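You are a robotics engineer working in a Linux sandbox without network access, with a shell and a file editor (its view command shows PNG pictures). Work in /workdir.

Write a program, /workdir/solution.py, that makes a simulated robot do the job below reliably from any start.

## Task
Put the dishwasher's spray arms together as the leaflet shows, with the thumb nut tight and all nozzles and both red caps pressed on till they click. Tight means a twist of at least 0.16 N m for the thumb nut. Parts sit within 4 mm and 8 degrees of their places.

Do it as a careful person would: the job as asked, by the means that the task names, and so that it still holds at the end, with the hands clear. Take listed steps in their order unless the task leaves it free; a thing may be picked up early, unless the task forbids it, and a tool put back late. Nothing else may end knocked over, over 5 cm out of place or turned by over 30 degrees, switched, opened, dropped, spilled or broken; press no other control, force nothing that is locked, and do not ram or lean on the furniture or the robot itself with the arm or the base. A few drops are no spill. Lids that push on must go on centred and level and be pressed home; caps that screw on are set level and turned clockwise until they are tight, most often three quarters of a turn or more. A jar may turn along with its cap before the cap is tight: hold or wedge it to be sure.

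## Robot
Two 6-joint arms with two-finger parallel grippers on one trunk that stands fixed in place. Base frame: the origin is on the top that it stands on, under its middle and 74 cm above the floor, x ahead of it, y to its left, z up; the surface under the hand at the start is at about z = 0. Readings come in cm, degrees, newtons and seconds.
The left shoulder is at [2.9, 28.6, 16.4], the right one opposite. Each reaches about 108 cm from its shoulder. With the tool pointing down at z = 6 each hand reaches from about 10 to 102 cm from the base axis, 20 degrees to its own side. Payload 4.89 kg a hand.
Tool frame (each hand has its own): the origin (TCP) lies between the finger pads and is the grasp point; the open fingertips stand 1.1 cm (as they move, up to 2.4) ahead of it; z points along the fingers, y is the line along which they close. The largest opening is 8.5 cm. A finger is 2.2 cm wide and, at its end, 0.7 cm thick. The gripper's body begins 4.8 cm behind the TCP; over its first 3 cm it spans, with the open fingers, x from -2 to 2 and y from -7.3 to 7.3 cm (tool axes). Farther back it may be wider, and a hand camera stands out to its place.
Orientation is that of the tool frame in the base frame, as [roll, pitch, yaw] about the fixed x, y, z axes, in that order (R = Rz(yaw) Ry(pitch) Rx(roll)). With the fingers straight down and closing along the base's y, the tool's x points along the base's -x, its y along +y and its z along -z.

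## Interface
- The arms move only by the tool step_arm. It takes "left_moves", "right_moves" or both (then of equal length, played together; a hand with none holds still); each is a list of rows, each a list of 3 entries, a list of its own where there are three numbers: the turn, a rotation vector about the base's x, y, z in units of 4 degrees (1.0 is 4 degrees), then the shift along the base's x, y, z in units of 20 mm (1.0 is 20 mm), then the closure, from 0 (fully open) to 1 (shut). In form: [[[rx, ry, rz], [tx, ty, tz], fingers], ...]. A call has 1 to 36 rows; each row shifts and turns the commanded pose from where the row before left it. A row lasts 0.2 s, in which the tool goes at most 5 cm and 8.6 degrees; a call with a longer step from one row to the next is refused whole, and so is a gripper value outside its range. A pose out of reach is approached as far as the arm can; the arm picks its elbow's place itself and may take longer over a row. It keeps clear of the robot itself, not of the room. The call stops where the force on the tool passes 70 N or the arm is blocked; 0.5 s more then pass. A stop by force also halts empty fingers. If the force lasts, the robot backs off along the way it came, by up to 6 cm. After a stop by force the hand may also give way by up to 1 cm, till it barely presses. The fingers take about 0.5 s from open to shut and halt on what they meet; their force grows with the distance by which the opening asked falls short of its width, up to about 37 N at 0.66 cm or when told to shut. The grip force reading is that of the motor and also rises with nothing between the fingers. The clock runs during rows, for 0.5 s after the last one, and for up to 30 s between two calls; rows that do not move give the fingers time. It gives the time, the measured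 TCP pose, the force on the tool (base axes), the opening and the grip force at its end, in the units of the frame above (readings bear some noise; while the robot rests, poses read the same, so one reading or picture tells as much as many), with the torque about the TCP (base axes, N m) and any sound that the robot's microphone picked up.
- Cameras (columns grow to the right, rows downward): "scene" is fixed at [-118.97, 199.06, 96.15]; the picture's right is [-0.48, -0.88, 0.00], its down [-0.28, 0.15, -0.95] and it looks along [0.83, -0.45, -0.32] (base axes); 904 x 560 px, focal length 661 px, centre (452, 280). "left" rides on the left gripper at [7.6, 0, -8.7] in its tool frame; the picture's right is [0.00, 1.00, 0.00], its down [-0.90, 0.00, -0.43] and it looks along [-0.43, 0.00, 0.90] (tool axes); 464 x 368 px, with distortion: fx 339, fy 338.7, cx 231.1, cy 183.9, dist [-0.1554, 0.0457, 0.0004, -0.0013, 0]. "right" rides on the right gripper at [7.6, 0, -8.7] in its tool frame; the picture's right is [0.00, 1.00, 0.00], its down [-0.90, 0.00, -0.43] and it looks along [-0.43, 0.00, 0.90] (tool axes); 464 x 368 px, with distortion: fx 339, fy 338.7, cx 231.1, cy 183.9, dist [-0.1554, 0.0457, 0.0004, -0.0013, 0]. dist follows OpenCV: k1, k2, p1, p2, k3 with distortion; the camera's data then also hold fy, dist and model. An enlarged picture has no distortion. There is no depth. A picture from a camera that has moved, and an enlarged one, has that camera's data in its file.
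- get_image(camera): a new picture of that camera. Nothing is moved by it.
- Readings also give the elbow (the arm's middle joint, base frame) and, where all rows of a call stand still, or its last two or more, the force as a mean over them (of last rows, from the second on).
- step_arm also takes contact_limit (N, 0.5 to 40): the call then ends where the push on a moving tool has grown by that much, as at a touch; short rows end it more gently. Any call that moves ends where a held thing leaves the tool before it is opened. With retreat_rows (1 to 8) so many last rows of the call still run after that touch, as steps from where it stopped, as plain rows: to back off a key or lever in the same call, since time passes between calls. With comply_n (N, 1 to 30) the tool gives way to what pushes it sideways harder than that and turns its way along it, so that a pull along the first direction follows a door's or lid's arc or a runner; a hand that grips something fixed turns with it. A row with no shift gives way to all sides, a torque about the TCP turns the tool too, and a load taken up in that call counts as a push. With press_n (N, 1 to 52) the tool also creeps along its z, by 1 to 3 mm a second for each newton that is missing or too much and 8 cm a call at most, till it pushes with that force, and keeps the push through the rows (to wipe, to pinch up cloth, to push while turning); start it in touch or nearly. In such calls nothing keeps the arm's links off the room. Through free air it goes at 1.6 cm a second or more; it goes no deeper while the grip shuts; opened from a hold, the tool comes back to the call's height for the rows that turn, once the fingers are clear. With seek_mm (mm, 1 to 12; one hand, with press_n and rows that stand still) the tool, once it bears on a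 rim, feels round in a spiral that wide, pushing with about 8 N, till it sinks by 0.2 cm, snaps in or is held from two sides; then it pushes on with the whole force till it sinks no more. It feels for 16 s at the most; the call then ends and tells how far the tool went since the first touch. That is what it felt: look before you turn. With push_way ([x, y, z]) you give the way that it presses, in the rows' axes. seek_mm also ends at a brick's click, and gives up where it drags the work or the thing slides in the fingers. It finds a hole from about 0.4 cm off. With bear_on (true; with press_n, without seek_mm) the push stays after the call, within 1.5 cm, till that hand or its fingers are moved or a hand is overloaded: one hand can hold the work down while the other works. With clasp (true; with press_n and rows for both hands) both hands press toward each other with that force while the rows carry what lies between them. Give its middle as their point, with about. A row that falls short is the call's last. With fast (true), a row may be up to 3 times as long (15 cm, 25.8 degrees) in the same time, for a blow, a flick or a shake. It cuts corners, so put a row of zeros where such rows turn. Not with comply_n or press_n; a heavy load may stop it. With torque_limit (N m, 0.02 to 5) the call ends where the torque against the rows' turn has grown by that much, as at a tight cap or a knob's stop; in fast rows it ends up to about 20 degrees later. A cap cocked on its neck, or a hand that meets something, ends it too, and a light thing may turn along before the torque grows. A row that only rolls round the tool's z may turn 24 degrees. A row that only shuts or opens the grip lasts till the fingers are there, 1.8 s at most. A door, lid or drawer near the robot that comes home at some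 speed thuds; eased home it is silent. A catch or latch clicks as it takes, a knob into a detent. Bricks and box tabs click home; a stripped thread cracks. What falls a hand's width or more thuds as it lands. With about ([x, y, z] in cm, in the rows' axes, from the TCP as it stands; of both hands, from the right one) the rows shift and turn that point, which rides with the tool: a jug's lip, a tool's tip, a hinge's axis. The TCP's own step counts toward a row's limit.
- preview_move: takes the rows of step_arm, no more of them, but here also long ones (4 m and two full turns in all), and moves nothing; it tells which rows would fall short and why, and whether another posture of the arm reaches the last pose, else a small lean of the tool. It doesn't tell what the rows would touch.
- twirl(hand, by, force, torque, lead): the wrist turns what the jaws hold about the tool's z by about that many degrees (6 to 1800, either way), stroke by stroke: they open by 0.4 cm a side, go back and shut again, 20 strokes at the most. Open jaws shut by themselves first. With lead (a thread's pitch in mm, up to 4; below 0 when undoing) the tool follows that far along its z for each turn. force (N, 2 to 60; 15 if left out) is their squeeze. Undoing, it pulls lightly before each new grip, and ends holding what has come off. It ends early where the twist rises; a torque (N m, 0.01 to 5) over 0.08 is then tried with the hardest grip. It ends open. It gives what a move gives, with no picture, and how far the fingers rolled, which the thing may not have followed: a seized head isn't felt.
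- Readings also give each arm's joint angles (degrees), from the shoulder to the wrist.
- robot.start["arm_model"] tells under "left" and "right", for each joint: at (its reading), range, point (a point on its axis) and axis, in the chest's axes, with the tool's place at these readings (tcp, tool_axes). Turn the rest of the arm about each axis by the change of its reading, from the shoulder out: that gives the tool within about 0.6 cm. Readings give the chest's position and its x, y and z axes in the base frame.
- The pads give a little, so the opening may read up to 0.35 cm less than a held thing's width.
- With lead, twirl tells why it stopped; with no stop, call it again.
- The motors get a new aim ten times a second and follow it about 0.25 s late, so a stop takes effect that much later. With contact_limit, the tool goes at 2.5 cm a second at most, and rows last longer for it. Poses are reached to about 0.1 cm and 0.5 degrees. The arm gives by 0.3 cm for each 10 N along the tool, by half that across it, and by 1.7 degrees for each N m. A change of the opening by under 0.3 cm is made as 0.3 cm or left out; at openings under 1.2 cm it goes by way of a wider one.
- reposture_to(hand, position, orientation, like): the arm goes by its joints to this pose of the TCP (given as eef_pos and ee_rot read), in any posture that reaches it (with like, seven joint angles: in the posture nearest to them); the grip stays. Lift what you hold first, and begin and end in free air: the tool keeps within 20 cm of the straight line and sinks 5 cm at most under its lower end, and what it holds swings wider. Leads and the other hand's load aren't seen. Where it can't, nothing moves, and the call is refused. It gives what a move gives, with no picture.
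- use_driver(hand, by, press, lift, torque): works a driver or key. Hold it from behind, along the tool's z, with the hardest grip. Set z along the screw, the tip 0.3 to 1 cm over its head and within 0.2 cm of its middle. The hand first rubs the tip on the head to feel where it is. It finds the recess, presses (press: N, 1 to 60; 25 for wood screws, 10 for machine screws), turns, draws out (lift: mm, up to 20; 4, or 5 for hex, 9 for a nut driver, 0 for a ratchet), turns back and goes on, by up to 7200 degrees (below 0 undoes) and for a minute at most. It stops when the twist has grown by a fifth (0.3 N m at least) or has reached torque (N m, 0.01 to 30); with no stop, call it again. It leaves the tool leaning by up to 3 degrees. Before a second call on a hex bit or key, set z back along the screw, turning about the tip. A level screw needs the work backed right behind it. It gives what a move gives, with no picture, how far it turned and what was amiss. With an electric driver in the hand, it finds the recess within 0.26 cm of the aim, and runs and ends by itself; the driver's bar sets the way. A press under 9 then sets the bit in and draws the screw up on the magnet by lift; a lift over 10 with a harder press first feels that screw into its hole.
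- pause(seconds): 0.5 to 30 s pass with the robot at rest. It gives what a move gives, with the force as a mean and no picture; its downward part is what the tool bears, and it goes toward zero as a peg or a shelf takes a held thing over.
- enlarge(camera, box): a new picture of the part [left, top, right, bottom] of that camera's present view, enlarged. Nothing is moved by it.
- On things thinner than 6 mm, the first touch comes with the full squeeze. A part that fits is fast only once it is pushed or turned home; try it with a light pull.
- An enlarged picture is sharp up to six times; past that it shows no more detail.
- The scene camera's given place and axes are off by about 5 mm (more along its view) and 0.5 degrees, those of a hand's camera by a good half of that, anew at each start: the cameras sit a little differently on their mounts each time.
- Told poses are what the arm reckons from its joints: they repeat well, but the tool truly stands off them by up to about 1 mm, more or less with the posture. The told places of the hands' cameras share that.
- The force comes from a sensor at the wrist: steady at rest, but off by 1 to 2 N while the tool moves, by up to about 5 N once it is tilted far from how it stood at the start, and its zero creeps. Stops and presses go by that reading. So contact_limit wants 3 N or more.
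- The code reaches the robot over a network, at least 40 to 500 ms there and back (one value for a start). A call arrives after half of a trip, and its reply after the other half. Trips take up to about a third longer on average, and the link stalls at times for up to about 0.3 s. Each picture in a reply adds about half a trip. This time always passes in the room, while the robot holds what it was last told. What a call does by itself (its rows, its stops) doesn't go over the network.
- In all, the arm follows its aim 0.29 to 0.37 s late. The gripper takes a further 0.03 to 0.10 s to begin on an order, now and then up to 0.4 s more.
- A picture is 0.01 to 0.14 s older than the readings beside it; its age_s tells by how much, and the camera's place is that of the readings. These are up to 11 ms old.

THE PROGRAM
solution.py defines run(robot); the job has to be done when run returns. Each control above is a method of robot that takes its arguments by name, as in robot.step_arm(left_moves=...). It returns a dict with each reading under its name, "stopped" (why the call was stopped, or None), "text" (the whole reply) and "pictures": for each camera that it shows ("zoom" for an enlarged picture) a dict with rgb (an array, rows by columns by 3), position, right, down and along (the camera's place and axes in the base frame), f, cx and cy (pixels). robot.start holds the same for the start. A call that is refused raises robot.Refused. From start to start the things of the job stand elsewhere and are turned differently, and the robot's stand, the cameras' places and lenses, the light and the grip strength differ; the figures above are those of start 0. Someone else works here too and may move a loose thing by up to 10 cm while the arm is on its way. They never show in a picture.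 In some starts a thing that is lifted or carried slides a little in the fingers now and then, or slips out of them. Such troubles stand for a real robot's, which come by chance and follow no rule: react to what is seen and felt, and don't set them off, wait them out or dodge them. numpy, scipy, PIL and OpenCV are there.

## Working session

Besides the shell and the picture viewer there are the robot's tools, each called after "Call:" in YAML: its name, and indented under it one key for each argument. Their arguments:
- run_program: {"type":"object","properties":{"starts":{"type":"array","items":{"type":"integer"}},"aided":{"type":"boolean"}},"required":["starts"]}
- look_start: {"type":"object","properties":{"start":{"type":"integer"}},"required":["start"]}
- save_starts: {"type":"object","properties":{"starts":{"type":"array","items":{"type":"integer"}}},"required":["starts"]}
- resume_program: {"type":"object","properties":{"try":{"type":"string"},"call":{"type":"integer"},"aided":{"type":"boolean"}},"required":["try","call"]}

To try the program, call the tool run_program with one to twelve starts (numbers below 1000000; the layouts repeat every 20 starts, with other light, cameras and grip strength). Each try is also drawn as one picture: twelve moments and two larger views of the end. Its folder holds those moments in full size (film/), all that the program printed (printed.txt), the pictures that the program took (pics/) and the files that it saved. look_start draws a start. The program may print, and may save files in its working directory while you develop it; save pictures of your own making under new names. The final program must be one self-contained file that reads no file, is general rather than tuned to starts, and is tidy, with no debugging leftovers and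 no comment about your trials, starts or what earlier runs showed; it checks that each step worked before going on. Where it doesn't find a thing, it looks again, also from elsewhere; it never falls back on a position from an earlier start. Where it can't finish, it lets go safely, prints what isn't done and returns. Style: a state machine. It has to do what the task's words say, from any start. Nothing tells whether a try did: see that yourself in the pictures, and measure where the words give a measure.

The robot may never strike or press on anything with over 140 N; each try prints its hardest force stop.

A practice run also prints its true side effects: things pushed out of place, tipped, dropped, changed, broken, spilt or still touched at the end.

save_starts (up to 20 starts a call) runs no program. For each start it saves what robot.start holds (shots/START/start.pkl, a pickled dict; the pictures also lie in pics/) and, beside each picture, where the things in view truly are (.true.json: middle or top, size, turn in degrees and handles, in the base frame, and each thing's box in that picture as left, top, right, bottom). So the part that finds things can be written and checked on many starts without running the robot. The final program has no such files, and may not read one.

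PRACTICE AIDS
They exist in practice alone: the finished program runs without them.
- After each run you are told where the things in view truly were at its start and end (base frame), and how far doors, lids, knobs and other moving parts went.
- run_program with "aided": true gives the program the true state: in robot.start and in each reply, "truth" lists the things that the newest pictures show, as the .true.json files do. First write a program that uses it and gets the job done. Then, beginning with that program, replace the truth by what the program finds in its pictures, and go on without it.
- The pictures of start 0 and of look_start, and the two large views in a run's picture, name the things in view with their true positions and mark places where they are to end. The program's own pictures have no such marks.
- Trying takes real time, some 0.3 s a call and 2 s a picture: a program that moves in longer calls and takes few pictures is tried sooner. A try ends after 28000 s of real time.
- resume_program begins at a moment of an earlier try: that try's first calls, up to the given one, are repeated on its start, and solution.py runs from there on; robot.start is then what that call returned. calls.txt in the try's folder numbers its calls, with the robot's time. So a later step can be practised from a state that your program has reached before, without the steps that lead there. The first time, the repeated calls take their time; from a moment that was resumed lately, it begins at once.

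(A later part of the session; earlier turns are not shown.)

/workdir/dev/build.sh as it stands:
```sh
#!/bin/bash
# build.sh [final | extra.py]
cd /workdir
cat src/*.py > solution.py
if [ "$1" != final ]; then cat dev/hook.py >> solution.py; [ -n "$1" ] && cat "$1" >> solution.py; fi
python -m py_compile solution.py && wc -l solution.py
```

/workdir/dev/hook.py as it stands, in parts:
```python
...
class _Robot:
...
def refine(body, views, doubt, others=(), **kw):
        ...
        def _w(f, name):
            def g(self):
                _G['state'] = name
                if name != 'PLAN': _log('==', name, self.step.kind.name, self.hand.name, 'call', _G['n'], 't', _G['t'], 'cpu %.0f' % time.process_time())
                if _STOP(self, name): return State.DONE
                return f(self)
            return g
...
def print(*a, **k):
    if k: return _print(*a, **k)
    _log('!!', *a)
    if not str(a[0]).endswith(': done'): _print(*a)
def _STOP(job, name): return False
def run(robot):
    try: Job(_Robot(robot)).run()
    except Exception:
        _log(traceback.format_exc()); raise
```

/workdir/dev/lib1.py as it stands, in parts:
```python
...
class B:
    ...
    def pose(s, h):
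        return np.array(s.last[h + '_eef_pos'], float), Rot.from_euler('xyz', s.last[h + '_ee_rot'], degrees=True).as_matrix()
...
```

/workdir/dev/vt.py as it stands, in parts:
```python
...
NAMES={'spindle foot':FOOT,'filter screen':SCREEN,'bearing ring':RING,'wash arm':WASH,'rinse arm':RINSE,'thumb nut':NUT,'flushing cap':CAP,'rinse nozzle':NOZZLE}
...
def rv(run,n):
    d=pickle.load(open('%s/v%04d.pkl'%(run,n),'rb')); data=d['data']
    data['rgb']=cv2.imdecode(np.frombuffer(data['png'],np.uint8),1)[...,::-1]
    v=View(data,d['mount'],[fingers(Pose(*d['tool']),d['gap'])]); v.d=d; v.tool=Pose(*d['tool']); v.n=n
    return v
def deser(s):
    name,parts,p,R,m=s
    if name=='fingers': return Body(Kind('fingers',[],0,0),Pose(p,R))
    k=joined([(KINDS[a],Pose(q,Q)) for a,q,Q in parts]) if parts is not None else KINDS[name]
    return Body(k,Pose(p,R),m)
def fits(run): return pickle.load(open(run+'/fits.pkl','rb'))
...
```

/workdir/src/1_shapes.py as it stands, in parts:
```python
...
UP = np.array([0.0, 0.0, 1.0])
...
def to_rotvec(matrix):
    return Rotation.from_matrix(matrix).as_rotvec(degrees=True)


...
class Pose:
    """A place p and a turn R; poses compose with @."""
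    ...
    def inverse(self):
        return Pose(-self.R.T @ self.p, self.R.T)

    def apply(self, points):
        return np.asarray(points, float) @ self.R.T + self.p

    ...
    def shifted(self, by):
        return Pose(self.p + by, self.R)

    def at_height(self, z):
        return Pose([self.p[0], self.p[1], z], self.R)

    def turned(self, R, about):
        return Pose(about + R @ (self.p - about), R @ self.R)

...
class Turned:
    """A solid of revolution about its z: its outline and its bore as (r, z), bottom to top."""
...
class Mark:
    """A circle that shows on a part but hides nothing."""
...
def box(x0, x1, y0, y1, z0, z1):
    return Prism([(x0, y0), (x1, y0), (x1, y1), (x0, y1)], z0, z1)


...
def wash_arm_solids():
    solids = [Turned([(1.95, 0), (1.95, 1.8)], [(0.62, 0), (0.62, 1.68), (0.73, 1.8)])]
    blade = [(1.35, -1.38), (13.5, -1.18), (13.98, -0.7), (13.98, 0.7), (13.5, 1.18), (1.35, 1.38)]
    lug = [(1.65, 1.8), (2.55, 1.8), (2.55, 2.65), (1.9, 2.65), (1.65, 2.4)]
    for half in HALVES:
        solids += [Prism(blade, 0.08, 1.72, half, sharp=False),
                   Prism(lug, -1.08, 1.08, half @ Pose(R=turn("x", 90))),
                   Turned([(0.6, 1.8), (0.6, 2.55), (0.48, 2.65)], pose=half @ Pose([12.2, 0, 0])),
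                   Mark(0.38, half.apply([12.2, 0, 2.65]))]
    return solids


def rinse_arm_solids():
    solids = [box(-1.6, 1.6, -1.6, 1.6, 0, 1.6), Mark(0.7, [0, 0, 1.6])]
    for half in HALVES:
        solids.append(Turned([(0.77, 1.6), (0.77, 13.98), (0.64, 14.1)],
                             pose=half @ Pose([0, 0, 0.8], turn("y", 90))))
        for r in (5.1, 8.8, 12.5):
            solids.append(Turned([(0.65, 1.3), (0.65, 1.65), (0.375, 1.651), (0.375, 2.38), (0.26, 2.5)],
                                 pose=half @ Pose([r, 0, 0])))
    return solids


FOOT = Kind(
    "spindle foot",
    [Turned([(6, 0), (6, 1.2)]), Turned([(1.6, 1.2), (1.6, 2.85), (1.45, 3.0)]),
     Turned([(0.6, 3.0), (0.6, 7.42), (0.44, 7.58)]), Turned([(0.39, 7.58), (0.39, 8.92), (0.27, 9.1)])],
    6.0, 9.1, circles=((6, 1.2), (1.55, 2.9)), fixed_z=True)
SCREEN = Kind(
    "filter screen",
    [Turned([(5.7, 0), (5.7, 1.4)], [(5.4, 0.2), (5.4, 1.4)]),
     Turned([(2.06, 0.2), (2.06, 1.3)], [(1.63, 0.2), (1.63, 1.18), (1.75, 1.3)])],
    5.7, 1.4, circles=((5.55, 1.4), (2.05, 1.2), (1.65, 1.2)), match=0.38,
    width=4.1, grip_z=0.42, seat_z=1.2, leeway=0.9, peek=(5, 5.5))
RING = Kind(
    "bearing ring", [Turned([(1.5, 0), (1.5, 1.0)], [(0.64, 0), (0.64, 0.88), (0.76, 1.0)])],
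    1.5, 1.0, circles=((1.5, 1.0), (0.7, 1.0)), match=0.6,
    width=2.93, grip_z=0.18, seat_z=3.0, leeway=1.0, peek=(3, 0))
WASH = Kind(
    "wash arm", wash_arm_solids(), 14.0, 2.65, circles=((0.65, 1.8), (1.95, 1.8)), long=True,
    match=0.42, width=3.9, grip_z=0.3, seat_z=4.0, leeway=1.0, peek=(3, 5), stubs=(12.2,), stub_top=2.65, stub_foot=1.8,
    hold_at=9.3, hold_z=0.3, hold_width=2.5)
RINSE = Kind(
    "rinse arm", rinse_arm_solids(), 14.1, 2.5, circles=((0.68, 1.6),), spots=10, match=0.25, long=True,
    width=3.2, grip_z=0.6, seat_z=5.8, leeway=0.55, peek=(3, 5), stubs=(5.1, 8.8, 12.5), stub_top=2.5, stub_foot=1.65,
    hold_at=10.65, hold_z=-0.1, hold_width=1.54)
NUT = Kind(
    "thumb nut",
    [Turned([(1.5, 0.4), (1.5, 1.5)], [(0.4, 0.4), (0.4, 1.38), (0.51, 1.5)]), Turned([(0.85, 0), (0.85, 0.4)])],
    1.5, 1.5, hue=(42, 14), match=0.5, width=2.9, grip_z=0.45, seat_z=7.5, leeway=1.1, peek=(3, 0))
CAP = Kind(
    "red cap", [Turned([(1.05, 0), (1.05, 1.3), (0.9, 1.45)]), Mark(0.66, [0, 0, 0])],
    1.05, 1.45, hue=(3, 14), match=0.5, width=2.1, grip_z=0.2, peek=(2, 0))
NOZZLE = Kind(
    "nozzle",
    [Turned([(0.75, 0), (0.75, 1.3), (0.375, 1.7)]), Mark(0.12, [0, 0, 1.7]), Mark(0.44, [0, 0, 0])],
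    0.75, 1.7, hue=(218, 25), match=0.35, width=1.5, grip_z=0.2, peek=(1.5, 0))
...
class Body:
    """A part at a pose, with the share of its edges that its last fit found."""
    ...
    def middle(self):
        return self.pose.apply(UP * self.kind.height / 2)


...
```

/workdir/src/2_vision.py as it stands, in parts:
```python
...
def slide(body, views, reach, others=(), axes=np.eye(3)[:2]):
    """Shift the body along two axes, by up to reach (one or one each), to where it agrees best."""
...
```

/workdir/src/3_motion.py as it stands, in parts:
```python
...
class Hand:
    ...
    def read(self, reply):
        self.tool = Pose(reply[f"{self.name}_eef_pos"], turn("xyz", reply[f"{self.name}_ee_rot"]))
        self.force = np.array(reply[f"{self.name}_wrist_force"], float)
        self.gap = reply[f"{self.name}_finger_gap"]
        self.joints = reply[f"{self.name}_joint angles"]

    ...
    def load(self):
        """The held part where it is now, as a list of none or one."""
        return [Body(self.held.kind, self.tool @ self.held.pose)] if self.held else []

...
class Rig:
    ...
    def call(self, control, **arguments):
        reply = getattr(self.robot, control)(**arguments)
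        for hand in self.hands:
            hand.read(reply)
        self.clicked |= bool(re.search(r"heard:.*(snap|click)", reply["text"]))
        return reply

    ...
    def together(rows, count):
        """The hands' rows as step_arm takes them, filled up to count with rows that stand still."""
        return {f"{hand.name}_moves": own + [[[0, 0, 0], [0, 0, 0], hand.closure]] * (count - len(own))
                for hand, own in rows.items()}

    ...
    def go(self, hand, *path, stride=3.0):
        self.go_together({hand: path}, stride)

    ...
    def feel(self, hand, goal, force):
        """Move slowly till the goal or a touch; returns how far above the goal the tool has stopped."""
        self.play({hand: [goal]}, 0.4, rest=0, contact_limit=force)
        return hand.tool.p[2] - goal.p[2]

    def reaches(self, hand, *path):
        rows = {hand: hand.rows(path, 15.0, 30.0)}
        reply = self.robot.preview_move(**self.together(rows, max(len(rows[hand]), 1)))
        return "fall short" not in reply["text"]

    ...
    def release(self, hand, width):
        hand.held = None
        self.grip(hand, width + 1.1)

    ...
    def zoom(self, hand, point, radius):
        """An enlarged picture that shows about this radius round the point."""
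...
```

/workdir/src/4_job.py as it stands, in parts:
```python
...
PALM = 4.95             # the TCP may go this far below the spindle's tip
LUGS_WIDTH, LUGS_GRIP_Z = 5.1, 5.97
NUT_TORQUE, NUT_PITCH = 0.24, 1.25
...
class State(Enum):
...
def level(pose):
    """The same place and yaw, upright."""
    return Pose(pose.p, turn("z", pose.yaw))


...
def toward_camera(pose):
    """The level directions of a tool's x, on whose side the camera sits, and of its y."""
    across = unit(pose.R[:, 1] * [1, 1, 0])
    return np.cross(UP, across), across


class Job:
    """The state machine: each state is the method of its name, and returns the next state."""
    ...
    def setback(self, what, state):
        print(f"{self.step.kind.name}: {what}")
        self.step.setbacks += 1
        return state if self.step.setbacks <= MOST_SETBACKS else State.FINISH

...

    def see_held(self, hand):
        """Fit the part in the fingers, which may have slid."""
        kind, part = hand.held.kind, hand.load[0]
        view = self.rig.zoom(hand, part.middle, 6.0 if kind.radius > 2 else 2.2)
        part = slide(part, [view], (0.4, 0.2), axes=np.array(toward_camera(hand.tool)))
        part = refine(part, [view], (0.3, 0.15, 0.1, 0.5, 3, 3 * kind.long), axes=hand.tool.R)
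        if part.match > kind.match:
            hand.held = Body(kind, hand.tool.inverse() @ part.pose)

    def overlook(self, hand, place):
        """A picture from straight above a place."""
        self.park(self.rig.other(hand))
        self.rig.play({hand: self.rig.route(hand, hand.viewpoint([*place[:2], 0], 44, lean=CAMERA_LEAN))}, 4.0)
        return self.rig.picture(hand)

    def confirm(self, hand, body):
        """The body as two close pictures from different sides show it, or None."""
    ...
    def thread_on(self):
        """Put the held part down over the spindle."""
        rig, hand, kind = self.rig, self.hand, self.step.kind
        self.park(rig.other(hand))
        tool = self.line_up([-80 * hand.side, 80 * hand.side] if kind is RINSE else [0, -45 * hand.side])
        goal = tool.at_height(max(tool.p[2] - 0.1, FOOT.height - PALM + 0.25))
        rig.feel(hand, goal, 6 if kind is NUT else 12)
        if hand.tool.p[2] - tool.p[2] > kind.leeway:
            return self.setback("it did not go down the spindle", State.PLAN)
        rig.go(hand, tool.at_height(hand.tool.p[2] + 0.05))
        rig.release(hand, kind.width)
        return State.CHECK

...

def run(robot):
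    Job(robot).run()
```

```bash
cd /workdir; python - <<'E'
import re
f='src/1_shapes.py'; s=open(f).read()
def rep(a,b):
    global s
    assert s.count(a)==1,(a,s.count(a)); s=s.replace(a,b)
rep('Turned([(1.95, 0), (1.95, 1.8)], [(0.62, 0), (0.62, 1.68), (0.73, 1.8)])','Turned([(1.99, 0), (1.99, 1.8)], [(0.66, 0), (0.66, 1.7), (0.75, 1.8)])')
rep('blade = [(1.35, -1.38), (13.5, -1.18), (13.98, -0.7), (13.98, 0.7), (13.5, 1.18), (1.35, 1.38)]','blade = [(1.4, -1.365), (13.5, -1.175), (13.98, -0.7), (13.98, 0.7), (13.5, 1.175), (1.4, 1.365)]')
rep('lug = [(1.65, 1.8), (2.55, 1.8), (2.55, 2.65), (1.9, 2.65), (1.65, 2.4)]','lug = [(1.68, 1.8), (2.6, 1.8), (2.6, 2.62), (1.92, 2.62), (1.68, 2.38)]')
rep('Turned([(0.6, 1.8), (0.6, 2.55), (0.48, 2.65)], pose=half @ Pose([12.2, 0, 0]))','Turned([(0.58, 1.8), (0.58, 2.55), (0.48, 2.65)], pose=half @ Pose([12.22, 0, 0]))')
rep('Mark(0.38, half.apply([12.2, 0, 2.65]))','Mark(0.38, half.apply([12.22, 0, 2.65]))')
rep('box(-1.6, 1.6, -1.6, 1.6, 0, 1.6)','box(-1.58, 1.58, -1.58, 1.58, 0, 1.6)')
rep('[(0.77, 1.6), (0.77, 13.98), (0.64, 14.1)]','[(0.76, 1.58), (0.76, 13.98), (0.64, 14.1)]')
rep('for r in (5.1, 8.8, 12.5):','for r in (5.0, 8.75, 12.5):')
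rep('[(0.65, 1.3), (0.65, 1.65), (0.375, 1.651), (0.375, 2.38), (0.26, 2.5)]','[(0.64, 1.3), (0.64, 1.67), (0.355, 1.671), (0.355, 2.38), (0.26, 2.5)]')
rep('Turned([(6, 0), (6, 1.2)])','Turned([(5.98, 0), (5.98, 1.2)])')
rep('[(0.6, 3.0), (0.6, 7.42), (0.44, 7.58)]), Turned([(0.39, 7.58), (0.39, 8.92), (0.27, 9.1)])','[(0.59, 3.0), (0.59, 7.42), (0.42, 7.58)]), Turned([(0.4, 7.58), (0.4, 8.92), (0.27, 9.1)])')
rep('Turned([(5.7, 0), (5.7, 1.4)], [(5.4, 0.2), (5.4, 1.4)])','Turned([(5.69, 0), (5.69, 1.4)], [(5.38, 0.12), (5.38, 1.4)])')
rep('Turned([(2.06, 0.2), (2.06, 1.3)], [(1.63, 0.2), (1.63, 1.18), (1.75, 1.3)])','Turned([(2.1, 0.25), (2.1, 1.33)], [(1.675, 0.25), (1.675, 1.2), (1.76, 1.33)])')
rep('[(0.64, 0), (0.64, 0.88), (0.76, 1.0)]','[(0.655, 0), (0.655, 0.9), (0.755, 1.0)]')
rep('stubs=(12.2,)','stubs=(12.22,)')
rep('stubs=(5.1, 8.8, 12.5)','stubs=(5.0, 8.75, 12.5)')
rep('[Turned([(1.5, 0.4), (1.5, 1.5)], [(0.4, 0.4), (0.4, 1.38), (0.51, 1.5)]), Turned([(0.85, 0), (0.85, 0.4)])]','[Turned([(1.5, 0.5), (1.5, 1.5)], [(0.43, 0.5), (0.43, 1.41), (0.51, 1.5)]), Turned([(0.85, 0), (0.85, 0.5)])]')
rep('width=2.9, grip_z=0.45','width=2.9, grip_z=0.5')
rep('(0.375, 1.7)]), Mark(0.12','(0.4, 1.7)]), Mark(0.12')
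open(f,'w').write(s)
f='src/4_job.py'; s=open(f).read()
rep('LUGS_WIDTH, LUGS_GRIP_Z = 5.1, 5.97','LUGS_WIDTH, LUGS_GRIP_Z = 5.15, 5.97')
open(f,'w').write(s)
E
grep -n -A14 "== THREAD_ON thumb" runs/015_start41/log.txt | cut -c1-220 | head -60
```

```text
126:== THREAD_ON thumb nut right call 106 t 181.9 cpu 15
127-  #108 185.5  r [ 38.55 -15.89  14.31] [0.  0.1 0.2] F[-0.1 -1.1 -0.5] g2.88  
128-    fit [109] assembly [ 35.68 -15.88   0.  ] yaw 0.2 tilt 0.0 moved [0.06 0.03 0.  ] m 0.66 err [ 0.08  0.02 -0.05] tilt 0
129-    fit [110] thumb nut [ 38.73 -15.89  11.39] yaw -0.0 tilt 1.1 moved [ 0.1  -0.01 -0.15] m 0.72 err [ 0.22  0.01 -0.26] tilt 0
130-  #111 188.2  r [ 35.55 -15.92  13.02] [-0.   1.5  0.1] F[ 0.1 -0.3  0.4] g2.88  
131-  #112 190.1  r [ 35.63 -15.9   11.68] [0.  1.2 0.1] F[ 0.3 -0.6 -0.4] g2.88 {'contact_limit': 6} ['stopped in row 6 (right hand): the force on the tool changed by as much as was asked; the commanded pose now l']
132-!! thumb nut: it did not go down the spindle
133:== THREAD_ON thumb nut right call 112 t 190.1 cpu 15
134-  #114 191.8  r [ 38.46 -15.93  14.53] [0.  1.2 0.1] F[-0.3 -0.1 -0.9] g2.88  
135-    fit [115] assembly [ 35.65 -15.89   0.  ] yaw 0.2 tilt 0.0 moved [ 0.04 -0.    0.  ] m 0.63 err [ 0.05  0.01 -0.05] tilt 0
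136-    fit [116] thumb nut [ 38.56 -15.91  11.59] yaw -0.0 tilt 0.8 moved [ 0.02 -0.   -0.02] m 0.74 err [ 0.15 -0.01 -0.26] tilt 0
137-  #117 194.3  r [ 35.55 -15.95  13.03] [-0.1  2.1  0.1] F[ 0.2 -0.1 -0.5] g2.88  
138-  #118 196.2  r [ 35.62 -15.95  11.74] [-0.1  1.8  0.2] F[1.4 1.  0.7] g2.88 {'contact_limit': 6} ['stopped in row 6 (right hand): the force on the tool changed by as much as was asked; the commanded pose now l']
139-!! thumb nut: it did not go down the spindle
140:== THREAD_ON thumb nut right call 118 t 196.2 cpu 16
141-  #121 199.0  r [ 37.64 -13.81  14.51] [45.1  2.4 -0.1] F[-0.1 -0.2 -0.6] g2.88  
142-    fit [122] assembly [ 35.68 -15.87   0.  ] yaw 0.4 tilt 0.0 moved [0.03 0.02 0.  ] m 0.70 err [ 0.08  0.03 -0.05] tilt 0
143-    fit [123] thumb nut [ 37.65 -13.75  11.58] yaw 45.1 tilt 0.4 moved [ 0.   -0.01  0.01] m 0.64 err [ 0.05  0.15 -0.27] tilt 1
144-  #124 201.5  r [ 35.58 -15.97  13.04] [45.   2.4 -0.1] F[ 0.  -0.1  0.3] g2.88  
145-  #125 203.4  r [ 35.66 -15.87  11.68] [45.1  2.4 -0.1] F[-0.1  0.  -0.2] g2.88 {'contact_limit': 6} ['stopped in row 6 (right hand): the force on the tool changed by as much as was asked; the commanded pose now l']
146-!! thumb nut: it did not go down the spindle
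147:== THREAD_ON thumb nut right call 125 t 203.4 cpu 16
148-  #128 205.2  r [ 37.76 -13.9   14.53] [45.1  2.1  0.3] F[-0.4 -0.1 -0.5] g2.88  
149-    fit [129] assembly [ 35.7  -15.86   0.  ] yaw 0.3 tilt 0.0 moved [0.02 0.01 0.  ] m 0.69 err [ 0.1   0.04 -0.05] tilt 0
150-    fit [130] thumb nut [ 37.8  -13.8   11.62] yaw 45.1 tilt 0.9 moved [ 0.01 -0.    0.02] m 0.66 err [ 0.1   0.09 -0.23] tilt 0
151-  #131 207.8  r [ 35.63 -15.95  13.02] [45.1  3.1  0. ] F[ 0.3 -0.4  0.1] g2.88  
152-  #132 209.6  r [ 35.64 -15.9   11.72] [45.1  2.8  0.1] F[1.5 0.9 0. ] g2.88 {'contact_limit': 6} ['stopped in row 6 (right hand): the force on the tool changed by as much as was asked; the commanded pose now l']
153-!! thumb nut: it did not go down the spindle
154:== THREAD_ON thumb nut right call 132 t 209.6 cpu 16
155-  #135 212.4  r [ 38.66 -15.93  14.5 ] [0.1 3.  0. ] F[-0.6 -0.5 -0.3] g2.88  
156-    fit [136] assembly [ 35.61 -15.9    0.  ] yaw 0.2 tilt 0.0 moved [-0.01  0.04  0.  ] m 0.61 err [ 0.01  0.   -0.05] tilt 0
157-    fit [137] thumb nut [ 38.69 -15.91  11.56] yaw 0.1 tilt 0.2 moved [ 0.01 -0.01 -0.03] m 0.71 err [ 0.19 -0.01 -0.19] tilt 1
158-  #138 215.2  r [ 35.54 -15.97  13.04] [-0.3  3.1  0. ] F[0.5 0.1 0. ] g2.88  
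159-  #139 217.4  r [ 35.73 -15.91  11.  ] [-0.4  2.6  0.2] F[3.5 3.  0.2] g2.88 {'contact_limit': 6} ['stopped in row 7 (right hand): the force on the tool changed by as much as was asked; the commanded pose now l']
160-  #140 218.6  r [ 35.54 -15.93  11.03] [0.1 3.3 0.2] F[ 4.7  2.8 -0.9] g2.88  
161-  #141 220.3  r [ 35.55 -15.93  11.03] [0.  3.4 0.2] F[ 0.  -0.3 -0.2] g4.04  
162-== CHECK thumb nut right call 141 t 220.3 cpu 17
163-  #142 221.8  r [ 32.97 -15.99  13.68] [ 0.   0.6 -0.3] F[ 0.5 -0.3  0.2] g4.04  
164-    fit [143] assembly [ 35.52 -15.88   0.  ] yaw 1.4 tilt 0.0 moved [0.22 0.02 0.  ] m 0.62 err [ 0.02  0.02 -0.05] tilt 0
165-    fit [143] thumb nut [ 35.52 -15.93   8.16] yaw 1.4 tilt 0.0 moved [0.   0.01 0.05] m 0.78 err [ 0.12 -0.03 -0.09] tilt 0
166-== TIGHTEN thumb nut right call 143 t 221.8 cpu 17
```

```bash
cd /workdir; cat > dev/refit.py <<'E'
# refit.py kindname 'runs/015*' : re-run the in-hand fits with the present models
exec(open('/workdir/dev/vt.py').read())
for run in sorted(glob.glob(sys.argv[2])):
    for x in fits(run):
        if x['state'] not in ('THREAD_ON','PRESS_ON') or x['after'][0]=='assembly' or sys.argv[1] not in x['after'][0]+' all': continue
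        v=rv(run,x['views'][0]); b=deser(x['before']); kind=b.kind
        tr=[t for t in v.d['truth'] if NAMES.get(t['name']) is kind]
        t=min(tr,key=lambda t:np.linalg.norm(t['centre']-b.middle))
        out=[]
        for doubt in ((0.3,0.15,0.1,0.5,3,3*kind.long),(0.3,0.15,0.03,0.3,1,3*kind.long),(0.3,0.15,0.0,0,0,3*kind.long)):
            p=Body(kind,level(b.pose).at_height(t['foot_top_z'][0]) if not kind.long else b.pose)
            p=slide(p,[v],(0.4,0.2),axes=np.array(toward_camera(v.tool)))
            p=refine(p,[v],doubt,axes=v.tool.R)
            out.append('%s t%.1f m%.2f'%((p.middle-t['centre'])@v.tool.R,p.pose.tilt,p.match))
        print(run[-2:],v.n,kind.name[:6],'old',(deser(x['after']).middle-t['centre'])@v.tool.R,'|',' | '.join(out))
E
python dev/refit.py all 'runs/015*'
```

```text
40 44 filter old [0.08 0.01 0.01] | [ 0.1   0.01 -0.02] t0.1 m0.72 | [ 0.1   0.01 -0.01] t0.1 m0.72 | [0.1  0.01 0.  ] t0.0 m0.72
40 61 bearin old [0.07 0.02 0.01] | [0.07 0.02 0.  ] t0.0 m0.80 | [0.07 0.02 0.  ] t0.0 m0.80 | [ 0.08  0.02 -0.  ] t0.0 m0.80
40 78 wash a old [ 0.08 -0.05  0.07] | [ 0.05 -0.04  0.07] t0.0 m0.78 | [ 0.04 -0.04  0.07] t0.1 m0.77 | [ 0.04 -0.04  0.08] t0.1 m0.77
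40 96 rinse  old [-0.04  0.07  0.29] | [-0.    0.07  0.19] t0.5 m0.78 | [0.03 0.07 0.13] t0.8 m0.77 | [0.03 0.07 0.1 ] t0.1 m0.71
40 113 thumb  old [-0.15  0.08  0.39] | [-0.02  0.09  0.23] t0.7 m0.86 | [0.07 0.09 0.12] t1.5 m0.72 | [0.08 0.08 0.05] t0.0 m0.46
41 40 filter old [-0.12  0.02  0.05] | [-0.1   0.01  0.03] t0.1 m0.70 | [-0.1   0.01  0.03] t0.1 m0.70 | [-0.09  0.02 -0.  ] t0.0 m0.70
41 58 bearin old [-0.04  0.06 -0.03] | [-0.04  0.06 -0.03] t0.1 m0.73 | [-0.04  0.06 -0.03] t0.1 m0.73 | [-0.05  0.06 -0.01] t0.0 m0.72
41 75 wash a old [0.01 0.04 0.06] | [-0.01  0.05  0.05] t0.2 m0.72 | [0.   0.04 0.03] t0.2 m0.72 | [0.01 0.04 0.02] t0.2 m0.73
41 93 rinse  old [-0.06 -0.03  0.16] | [-0.   -0.02  0.02] t0.6 m0.75 | [-0.02 -0.02  0.05] t0.3 m0.75 | [-0.02 -0.02  0.05] t0.2 m0.76
41 110 thumb  old [-0.22  0.01  0.26] | [-0.1   0.01  0.11] t0.5 m0.79 | [-0.07  0.01  0.08] t0.9 m0.80 | [-0.06  0.01  0.05] t0.0 m0.65
41 116 thumb  old [-0.16 -0.01  0.26] | [-0.03 -0.    0.1 ] t1.0 m0.79 | [-0.01 -0.    0.07] t1.2 m0.79 | [-0.   -0.    0.05] t0.0 m0.59
41 123 thumb  old [-0.16  0.07  0.27] | [-0.01  0.08  0.09] t2.2 m0.83 | [0.   0.08 0.07] t2.2 m0.82 | [-0.01  0.08  0.05] t0.0 m0.50
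41 130 thumb  old [-0.14 -0.01  0.23] | [ 0.   -0.    0.06] t1.0 m0.83 | [ 0.   -0.    0.06] t1.0 m0.84 | [-0.   -0.    0.05] t0.0 m0.68
41 137 thumb  old [-0.2  -0.01  0.18] | [-0.09 -0.01  0.05] t1.4 m0.80 | [-0.1  -0.01  0.06] t1.3 m0.80 | [-0.1  -0.01  0.04] t0.0 m0.59
42 31 filter old [ 0.02  0.02 -0.33] | [-0.01  0.1  -0.08] t0.3 m0.75 | [-0.01  0.09 -0.07] t0.3 m0.75 | [-0.03  0.1  -0.  ] t0.0 m0.63
42 48 bearin old [ 0.07  0.16 -0.13] | [ 0.07  0.16 -0.13] t0.5 m0.82 | [ 0.04  0.16 -0.09] t0.8 m0.82 | [-0.    0.16 -0.  ] t0.0 m0.53
42 65 wash a old [ 0.13  0.1  -0.02] | [ 0.1   0.1  -0.02] t0.2 m0.78 | [0.08 0.1  0.  ] t0.3 m0.76 | [0.07 0.1  0.01] t0.3 m0.76
42 87 rinse  old [-0.1   0.05  0.24] | [-0.09  0.05  0.16] t0.3 m0.76 | [-0.07  0.05  0.13] t0.4 m0.76 | [-0.08  0.05  0.11] t0.2 m0.71
42 104 thumb  old [-0.26  0.11  0.26] | [-0.13  0.12  0.12] t0.6 m0.83 | [-0.06  0.12  0.02] t1.4 m0.73 | [-0.04  0.13 -0.05] t0.0 m0.45
43 31 filter old [-0.03 -0.01  0.1 ] | [-0.01 -0.01  0.08] t0.1 m0.72 | [-0.01 -0.01  0.07] t0.1 m0.72 | [ 0.01 -0.01 -0.  ] t0.0 m0.62
43 48 bearin old [0.01 0.07 0.07] | [0.01 0.07 0.07] t0.1 m0.80 | [0.02 0.07 0.05] t0.3 m0.80 | [0.05 0.07 0.  ] t0.0 m0.73
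43 65 wash a old [0.08 0.04 0.09] | [0.05 0.05 0.08] t0.5 m0.80 | [0.07 0.05 0.05] t0.6 m0.80 | [0.08 0.05 0.03] t0.3 m0.74
43 83 rinse  old [-0.25  0.16  0.24] | [-0.14  0.16  0.1 ] t0.2 m0.73 | [-0.14  0.16  0.1 ] t0.1 m0.74 | [-0.14  0.16  0.1 ] t0.1 m0.74
43 100 thumb  old [-0.09  0.1   0.23] | [0.04 0.11 0.08] t0.4 m0.86 | [0.06 0.11 0.07] t0.5 m0.87 | [0.06 0.11 0.05] t0.0 m0.82
43 106 thumb  old [-0.21  0.15  0.27] | [-0.06  0.15  0.09] t1.1 m0.85 | [-0.04  0.16  0.07] t1.2 m0.84 | [-0.04  0.16  0.05] t0.0 m0.58
43 113 thumb  old [-0.11  0.11  0.19] | [0.01 0.12 0.05] t1.4 m0.80 | [0.01 0.12 0.05] t1.3 m0.80 | [-0.    0.12  0.05] t0.0 m0.57
```

```bash
cd /workdir; for r in runs/015*; do grep -B1 "contact_limit': 8" $r/log.txt | grep '#' | awk '{print}' | cut -c1-70 | paste - - | sed 's/F\[[^]]*\]//g' | cut -c1-150; done
```

```text
  #24 45.3  l [44.14 40.33  6.2 ] [-0.1  0.  -0. ]  g5.6	  #25 47.7  l [44.16 40.34  3.04] [-0.1  0.  -0. ]  g
  #37 65.9  l [44.   41.24  6.2 ] [0.  0.  0.1]  g5.62  	  #38 68.3  l [44.03 41.24  3.05] [0.  0.  0.1]  g5.6
  #54 95.0  l [32.98 42.56  6.24] [-0.   0.  -0.1]  g	  #55 97.7  l [33.04 42.57  2.96] [-0.   0.  -0.1]  g4.4
  #71 123.2  l [37.24 28.19  6.14] [ 1.3 -0.2  0. ]  g5.	  #72 125.7  l [37.25 28.18  2.96] [ 1.3 -0.2  0. ]  g5.
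  #89 152.9  r [ 37.53 -26.54   6.51] [-0.   0.   0.1]  [-0.   0.   0.1] F[ 0.7 -0.2  0.
  #106 179.3  r [ 47.48 -37.96   6.37] [ 0.2 -0.3  0.1]  [ 0.2  0.1 -0.3] 
  #33 60.0  l [35.1  26.99  6.24] [ 0.  0. -0.]  g5.6	  #34 62.7  l [35.14 26.98  2.95] [ 0.  0. -0.]  g5.64 {
  #51 89.7  l [28.53 33.88  6.37] [-0.2 11.9  0.1]  g	  #52 92.3  l [28.57 33.9   3.16] [ 0.3 12.   0.1]  g
  #68 118.2  l [31.49 19.23  6.14] [-2.4  0.1 -0.2]  	  #69 120.6  l [31.51 19.23  2.92] [-2.8  0.  -0. ]  g5.
  #86 148.8  r [ 32.55 -36.45   6.46] [ 0.3 -0.1 -0.1]  	  #87 151.2  r [ 32.58 -36.48   3.28] [ 0.3 -0.1 -0.1] F[ 0.2 -0.7  0.
  #103 175.9  r [ 42.53 -48.03   6.37] [0.  0.1 0.2] 	  #104 178.4  r [ 42.51 -48.05   3.12] [0.  0.1 0.2] 
  #24 49.6  l [44.25 35.44  6.26] [-0.   0.   0.2]  g	  #25 52.1  l [44.24 35.44  3.09] [-0.1  0.   0.2]  g
  #41 82.4  l [33.27 38.26  6.23] [-0.1  0.1 -0. ]  g	  #42 85.2  l [33.32 38.22  2.92] [-0.1  0.1 -0. ]  g
  #58 113.6  l [36.95 23.67  6.18] [-1.1  0.  -0.1]  	  #59 116.2  l [36.9  23.71  2.98] [-1.1  0.  -0.1]  
  #80 151.3  r [ 36.3  -34.16   6.44] [0.2 0.3 0.1]  	  #81 153.8  r [ 36.37 -34.17   3.23] [0.2 0.3 0.1]  
  #97 179.9  r [ 47.53 -42.94   6.34] [-0.1  0.1  0.1]  [-0.1  0.1  0.1] F[ 0.1 -0.1  0.
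  #24 43.2  l [40.75 32.5   6.22] [-0.2  0.  -0.2]  g	  #25 45.7  l [40.73 32.49  2.97] [0.2 0.  0.1]  g5.6
  #41 70.1  l [29.86 35.4   6.17] [-0.3  0.   0.1]  g	  #42 72.6  l [29.8  35.4   2.97] [-0.3  0.   0.1]  g
  #58 95.2  l [33.19 20.7   6.14] [-2.  0. -0.]  g5.4	  #59 97.5  l [33.26 20.68  2.91] [-2.  0. -0.]  g5.4
  #76 121.7  r [ 32.53 -36.38   6.5 ] [ 0.3 -0.1  0. ]  [ 0.3 -0.1  0. ] F[-0.1 -0.1  0.
  #93 146.4  r [ 42.56 -47.97   6.42] [ 0.1  0.2 -0. ]  [ 0.1 -0.3 -0. ] F[-0.3  0.4  0.
```

```bash
cd /workdir; head -30 runs/015_start41/calls.txt | cut -c1-150; tail -3 runs/015_start41/calls.txt | cut -c1-150; grep -n -A8 "== THREAD_ON filter" runs/015_start42/log.txt | cut -c1-200
```

```text
1 4.2 s step_arm
2 4.4 s get_image
3 4.7 s get_image
4 14.6 s step_arm
5 14.8 s get_image
6 15.1 s get_image
7 18.0 s step_arm
8 18.2 s get_image
9 18.5 s get_image
10 21.4 s step_arm
11 21.6 s get_image
12 21.9 s get_image
13 28.3 s step_arm
14 32.5 s step_arm
15 32.7 s get_image
16 35.2 s step_arm
17 35.4 s enlarge
18 38.3 s step_arm
19 38.5 s enlarge
20 42.0 s step_arm
21 42.2 s preview_move
22 44.9 s step_arm
23 45.1 s enlarge
24 48.6 s step_arm
25 48.7 s get_image
26 51.3 s step_arm
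27 51.5 s enlarge
28 54.4 s step_arm
29 54.6 s enlarge
30 55.1 s preview_move
141 220.3 s step_arm
142 221.8 s step_arm
143 221.9 s enlarge
33:== THREAD_ON filter screen left call 27 t 56.4 cpu 11
34-  #29 61.2  l [32.52 -9.87 14.26] [-0.1  0.1 -0.1] F[ 0.   0.  -0.8] g4.03  
35-    fit [30] assembly [ 27.54 -15.3    0.  ] yaw 0.0 tilt 0.0 moved [ 0.02 -0.    0.  ] m 0.62 err [ 0.04  0.1  -0.05] tilt 0
36-    fit [31] filter screen [32.48 -9.9  11.43] yaw 0.0 tilt 1.4 moved [ 0.05  0.11 -0.15] m 0.44 err [-0.02  0.02  0.33] tilt 0
37-  #32 64.7  l [ 27.6  -15.33  12.91] [-0.   0.6  0.9] F[-0.1  0.  -0.9] g4.03  
38-  #33 70.1  l [ 27.59 -15.4    4.45] [-0.   0.5  0.8] F[-0.5 -0.3  0.1] g4.03 {'contact_limit': 12} 
39-  #34 71.4  l [ 27.59 -15.4    4.44] [-0.   0.5  0.8] F[-0.4 -0.6 -0.1] g4.03  
40-  #35 72.7  l [ 27.59 -15.4    4.45] [-0.   0.5  0.8] F[-0.6 -0.3  0. ] g5.21  
41-== CHECK filter screen left call 35 t 72.7 cpu 12
```

```bash
cd /workdir; cat > dev/refit.py <<'E'
# refit.py kindname 'runs/015*' : re-run the in-hand fits with the present models
exec(open('/workdir/dev/vt.py').read())
for run in sorted(glob.glob(sys.argv[2])):
    seen=set()
    for x in fits(run):
        if x['state'] not in ('THREAD_ON','PRESS_ON') or x['after'][0]=='assembly' or sys.argv[1] not in x['after'][0]+' all': continue
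        if x['views'][0] in seen: continue
        seen.add(x['views'][0])
        v=rv(run,x['views'][0]); b=deser(x['before']); kind=b.kind
        tr=[t for t in v.d['truth'] if NAMES.get(t['name']) is kind]
        t=min(tr,key=lambda t:np.linalg.norm(t['centre']-b.middle)) if tr else dict(centre=b.middle,tilt=-1)
        out=[]
        for sunk in (0,.25,.5):
            p=Body(kind,b.pose.shifted(-sunk*UP))
            p=slide(p,[v],(0.4,0.2),axes=np.array(toward_camera(v.tool)))
            p=refine(p,[v],(0.3,0.15,0.15,0.5,2,3*kind.long),axes=v.tool.R)
            out.append('%s t%.1f m%.2f'%((p.middle-t['centre'])@v.tool.R,p.pose.tilt,p.match))
        print(run[-2:],v.n,kind.name[:6],'slid %.2f'%(b.middle[2]-t['centre'][2]),t['tilt'],'|',' | '.join(out))
E
python dev/refit.py all 'runs/015*'
```

```text
40 44 filter slid -0.04 0 | [ 0.1   0.01 -0.02] t0.1 m0.72 | [ 0.1   0.01 -0.01] t0.1 m0.72 | [-0.32 -0.    0.66] t1.3 m0.38
40 61 bearin slid -0.03 0 | [0.07 0.02 0.01] t0.0 m0.80 | [0.07 0.02 0.01] t0.1 m0.80 | [-0.2   0.01  0.56] t2.4 m0.42
40 78 wash a slid -0.08 0 | [ 0.05 -0.04  0.07] t0.0 m0.78 | [ 0.03 -0.04  0.08] t0.1 m0.77 | [-0.22 -0.01  0.34] t2.4 m0.70
40 96 rinse  slid -0.10 0 | [-0.01  0.07  0.2 ] t0.4 m0.79 | [-0.03  0.07  0.24] t0.2 m0.80 | [-0.05  0.07  0.27] t0.1 m0.79
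40 113 thumb  slid -0.10 0 | [-0.04  0.09  0.26] t0.4 m0.87 | [-0.06  0.09  0.28] t0.2 m0.85 | [-0.07  0.08  0.29] t0.1 m0.83
41 40 filter slid -0.06 0 | [-0.1   0.01  0.03] t0.2 m0.70 | [-0.1   0.01  0.04] t0.2 m0.71 | [-0.51  0.01  0.69] t1.7 m0.36
41 58 bearin slid 0.03 0 | [-0.04  0.06 -0.03] t0.1 m0.73 | [-0.04  0.06 -0.03] t0.1 m0.73 | [-0.3   0.06  0.25] t0.4 m0.38
41 75 wash a slid -0.02 0 | [-0.01  0.05  0.06] t0.2 m0.71 | [-0.03  0.05  0.07] t0.2 m0.71 | [-0.25  0.08  0.3 ] t2.2 m0.65
41 93 rinse  slid -0.05 0 | [-0.   -0.02  0.02] t0.5 m0.75 | [-0.03 -0.03  0.11] t0.4 m0.73 | [-0.04 -0.03  0.09] t0.0 m0.75
41 110 thumb  slid -0.11 0 | [-0.1   0.01  0.12] t0.4 m0.79 | [-0.12  0.01  0.14] t0.3 m0.80 | [-0.12  0.01  0.15] t0.2 m0.80
41 116 thumb  slid -0.24 0 | [-0.04 -0.01  0.12] t0.8 m0.78 | [-0.05 -0.    0.13] t0.6 m0.78 | [-0.17 -0.01  0.37] t1.2 m0.48
41 123 thumb  slid -0.28 1 | [-0.03  0.07  0.11] t2.0 m0.80 | [-0.04  0.07  0.13] t1.8 m0.78 | [-0.24  0.06  0.36] t0.7 m0.58
41 130 thumb  slid -0.25 0 | [-0.02 -0.    0.08] t0.8 m0.83 | [-0.03 -0.    0.1 ] t0.6 m0.78 | [-0.29 -0.01  0.65] t2.3 m0.41
41 137 thumb  slid -0.17 1 | [-0.1  -0.01  0.06] t1.3 m0.79 | [-0.11 -0.01  0.07] t1.1 m0.78 | [-0.12 -0.01  0.08] t1.0 m0.78
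42 31 filter slid 0.47 0 | [-0.04  0.09 -0.13] t2.3 m0.67 | [-0.    0.1  -0.08] t0.3 m0.75 | [-0.01  0.1  -0.08] t0.3 m0.75
42 48 bearin slid 0.10 0 | [ 0.07  0.16 -0.13] t0.5 m0.81 | [ 0.07  0.16 -0.12] t0.5 m0.82 | [-0.21  0.15  0.4 ] t1.8 m0.41
42 65 wash a slid -0.01 0 | [ 0.1   0.1  -0.03] t0.2 m0.79 | [0.02 0.11 0.06] t0.8 m0.74 | [-0.16  0.13  0.24] t2.3 m0.73
42 87 rinse  slid -0.11 0 | [-0.09  0.05  0.17] t0.3 m0.76 | [-0.11  0.05  0.22] t0.2 m0.74 | [-0.12  0.05  0.23] t0.1 m0.76
42 104 thumb  slid -0.03 0 | [-0.15  0.12  0.14] t0.4 m0.83 | [-0.16  0.12  0.15] t0.2 m0.81 | [-0.17  0.12  0.16] t0.1 m0.80
43 31 filter slid -0.09 0 | [-0.01 -0.01  0.08] t0.1 m0.72 | [-0.01 -0.01  0.09] t0.2 m0.72 | [-0.39 -0.02  0.71] t1.3 m0.35
43 48 bearin slid -0.03 0 | [0.01 0.07 0.07] t0.1 m0.80 | [0.   0.07 0.08] t0.1 m0.81 | [0.   0.07 0.08] t0.1 m0.81
43 65 wash a slid -0.03 0 | [0.05 0.05 0.08] t0.5 m0.80 | [0.03 0.05 0.1 ] t0.4 m0.81 | [0.02 0.05 0.12] t0.4 m0.81
43 83 rinse  slid -0.10 0 | [-0.14  0.16  0.1 ] t0.2 m0.73 | [-0.16  0.16  0.13] t0.1 m0.73 | [-0.17  0.16  0.16] t0.3 m0.74
43 100 thumb  slid -0.03 0 | [0.04 0.11 0.09] t0.4 m0.86 | [0.03 0.11 0.1 ] t0.4 m0.85 | [0.02 0.11 0.11] t0.3 m0.84
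43 106 thumb  slid -0.27 1 | [-0.07  0.15  0.11] t0.9 m0.83 | [-0.08  0.15  0.12] t0.8 m0.81 | [-0.19  0.15  0.33] t1.4 m0.52
43 113 thumb  slid 0.02 1 | [0.01 0.12 0.05] t1.4 m0.80 | [0.   0.12 0.06] t1.3 m0.80 | [-0.01  0.12  0.07] t1.1 m0.79
```

```bash
cd /workdir; cat > dev/ed.py <<'E'
class F:
    def __init__(s,f): s.f='/workdir/'+f; s.s=open(s.f).read()
    def rep(s,a,b):
        assert s.s.count(a)==1,(a,s.s.count(a)); s.s=s.s.replace(a,b); open(s.f,'w').write(s.s)
    def between(s,a,b,new):
        assert s.s.count(a)==1,(a,s.s.count(a)); i=s.s.index(a); j=s.s.index(b,i+len(a)); s.s=s.s[:i]+new+s.s[j:]; open(s.f,'w').write(s.s)
S,V,M,J,H=[F(f) for f in ('src/1_shapes.py','src/2_vision.py','src/3_motion.py','src/4_job.py','dev/hook.py')]
E
python - <<'E'
exec(open('/workdir/dev/ed.py').read())
J.between('    def see_held(self, hand):','    def overlook(','''    def see_held(self, hand):
        """Fit the part in the fingers, which may have slid down or swung."""
        kind, before = hand.held.kind, hand.load[0]
        view = self.rig.zoom(hand, before.middle, 6.0 if kind.radius > 2 else 2.2)
        fits = []
        for sunk in (0, 0.25, 0.5, 0.8):
            part = Body(kind, before.pose.shifted(-sunk * UP))
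            part = slide(part, [view], (0.4, 0.2), axes=np.array(toward_camera(hand.tool)))
            fits.append(refine(part, [view], (0.3, 0.15, 0.15, 0.5, 2, 3 * kind.long), axes=hand.tool.R))
        part = max(fits, key=lambda part: part.match - 0.15 * abs(part.middle[2] - before.middle[2]))
        swing = before.pose.R @ part.pose.R.T
        if part.match > kind.match:
            slight = not kind.long and np.linalg.norm(to_rotvec(swing)) < 2.5
            hand.held = Body(kind, hand.tool.inverse() @ (part.pose.turned(swing, part.middle) if slight else part.pose))

''')
J.between('        rig.feel(hand, goal, 6 if kind is NUT else 12)','        rig.release(hand, kind.width)','''        rig.feel(hand, goal, 8)
        if hand.tool.p[2] - tool.p[2] > kind.leeway:
            rig.seek(hand)
            tool = hand.tool.at_height(tool.p[2])
            rig.feel(hand, tool.at_height(goal.p[2]), 8)
        if hand.tool.p[2] - tool.p[2] > kind.leeway:
            return self.setback("it did not go down the spindle", State.PLAN)
        rig.go(hand, hand.aim.at_height(hand.tool.p[2] + 0.05))
''')
M.rep('''    def reaches(self, hand, *path):''','''    def seek(self, hand):
        """Let the held part feel round for its pin, then take the push off it."""
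        self.call("step_arm", **self.together({hand: []}, 2), press_n=8, seek_mm=3, push_way=[0, 0, -1])
        hand.aim = hand.tool
        self.go(hand, hand.aim.shifted(0.3 * UP))

    def reaches(self, hand, *path):''')
H.rep('''                if _STOP(self, name): return State.DONE
''','''                if name == 'PLAN' or name == 'TIGHTEN' or name == 'CHECK': _save(self, name)
                if _STOP(self, name): return State.DONE
''')
H.between('def run(robot):','    except Exception:','''_KINDS = {k.name: k for k in (FOOT, SCREEN, RING, WASH, RINSE, NUT, CAP, NOZZLE)}
_CLASSES = {c.__name__: c for c in (Job, Rig, Hand, Step, Body, Pose, Camera)}
def _save(job, name):
    class P(pickle.Pickler):
        def persistent_id(s, o):
            if isinstance(o, Kind): return 'K' + o.name
            if isinstance(o, _Robot): return 'R'
            if isinstance(o, type) and o.__name__ in _CLASSES: return 'C' + o.__name__
    with open('job%04d.pkl' % _G['n'], 'wb') as f: P(f, protocol=2).dump((job, name, _G['n']))
_RESUME = None
def run(robot):
    try:
        if _RESUME:
            import io, base64
            r = _Robot(robot)
            class U(pickle.Unpickler):
                def persistent_load(s, i): return r if i == 'R' else _KINDS[i[1:]] if i[0] == 'K' else _CLASSES[i[1:]]
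            job, name, _G['n'] = U(io.BytesIO(base64.b64decode(_RESUME))).load()
            Job.survey = lambda self: State[name]
            job.run()
        else: Job(_Robot(robot)).run()
''')
E
cat > dev/res.sh <<'E'
#!/bin/bash
# res.sh run call [stop-expression]   builds a solution.py that resumes the job saved at that call
cd /workdir
python -c "
import base64,sys
print('_RESUME = %r' % base64.b64encode(open('runs/$1/job%04d.pkl'%$2,'rb').read()))
print('def _STOP(job, name): return ${3:-False}')" > /tmp/res.py
dev/build.sh /tmp/res.py
E
chmod +x dev/res.sh; dev/build.sh
python - <<'E'
import os; os.chdir('/tmp'); g={'__name__':'sol'}
import sys,types; m=types.ModuleType('sol'); sys.modules['sol']=m
exec(open('/workdir/solution.py').read(),m.__dict__)
import pickle
st=pickle.load(open('/workdir/shots/0/start.pkl','rb'))
class R: start=st; Refused=Exception
j=m.Job(m._Robot(R)); m._save(j,'PLAN'); print(os.path.getsize('job0000.pkl'))
import io
class U(pickle.Unpickler):
    def persistent_load(s,i): return None if i=='R' else m._KINDS[i[1:]] if i[0]=='K' else m._CLASSES[i[1:]]
print(U(open('job0000.pkl','rb')).load())
E
```

```text
1508 solution.py
9901
(<sol.Job object at 0x7f0480f8fc50>, 'PLAN', 0)
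```

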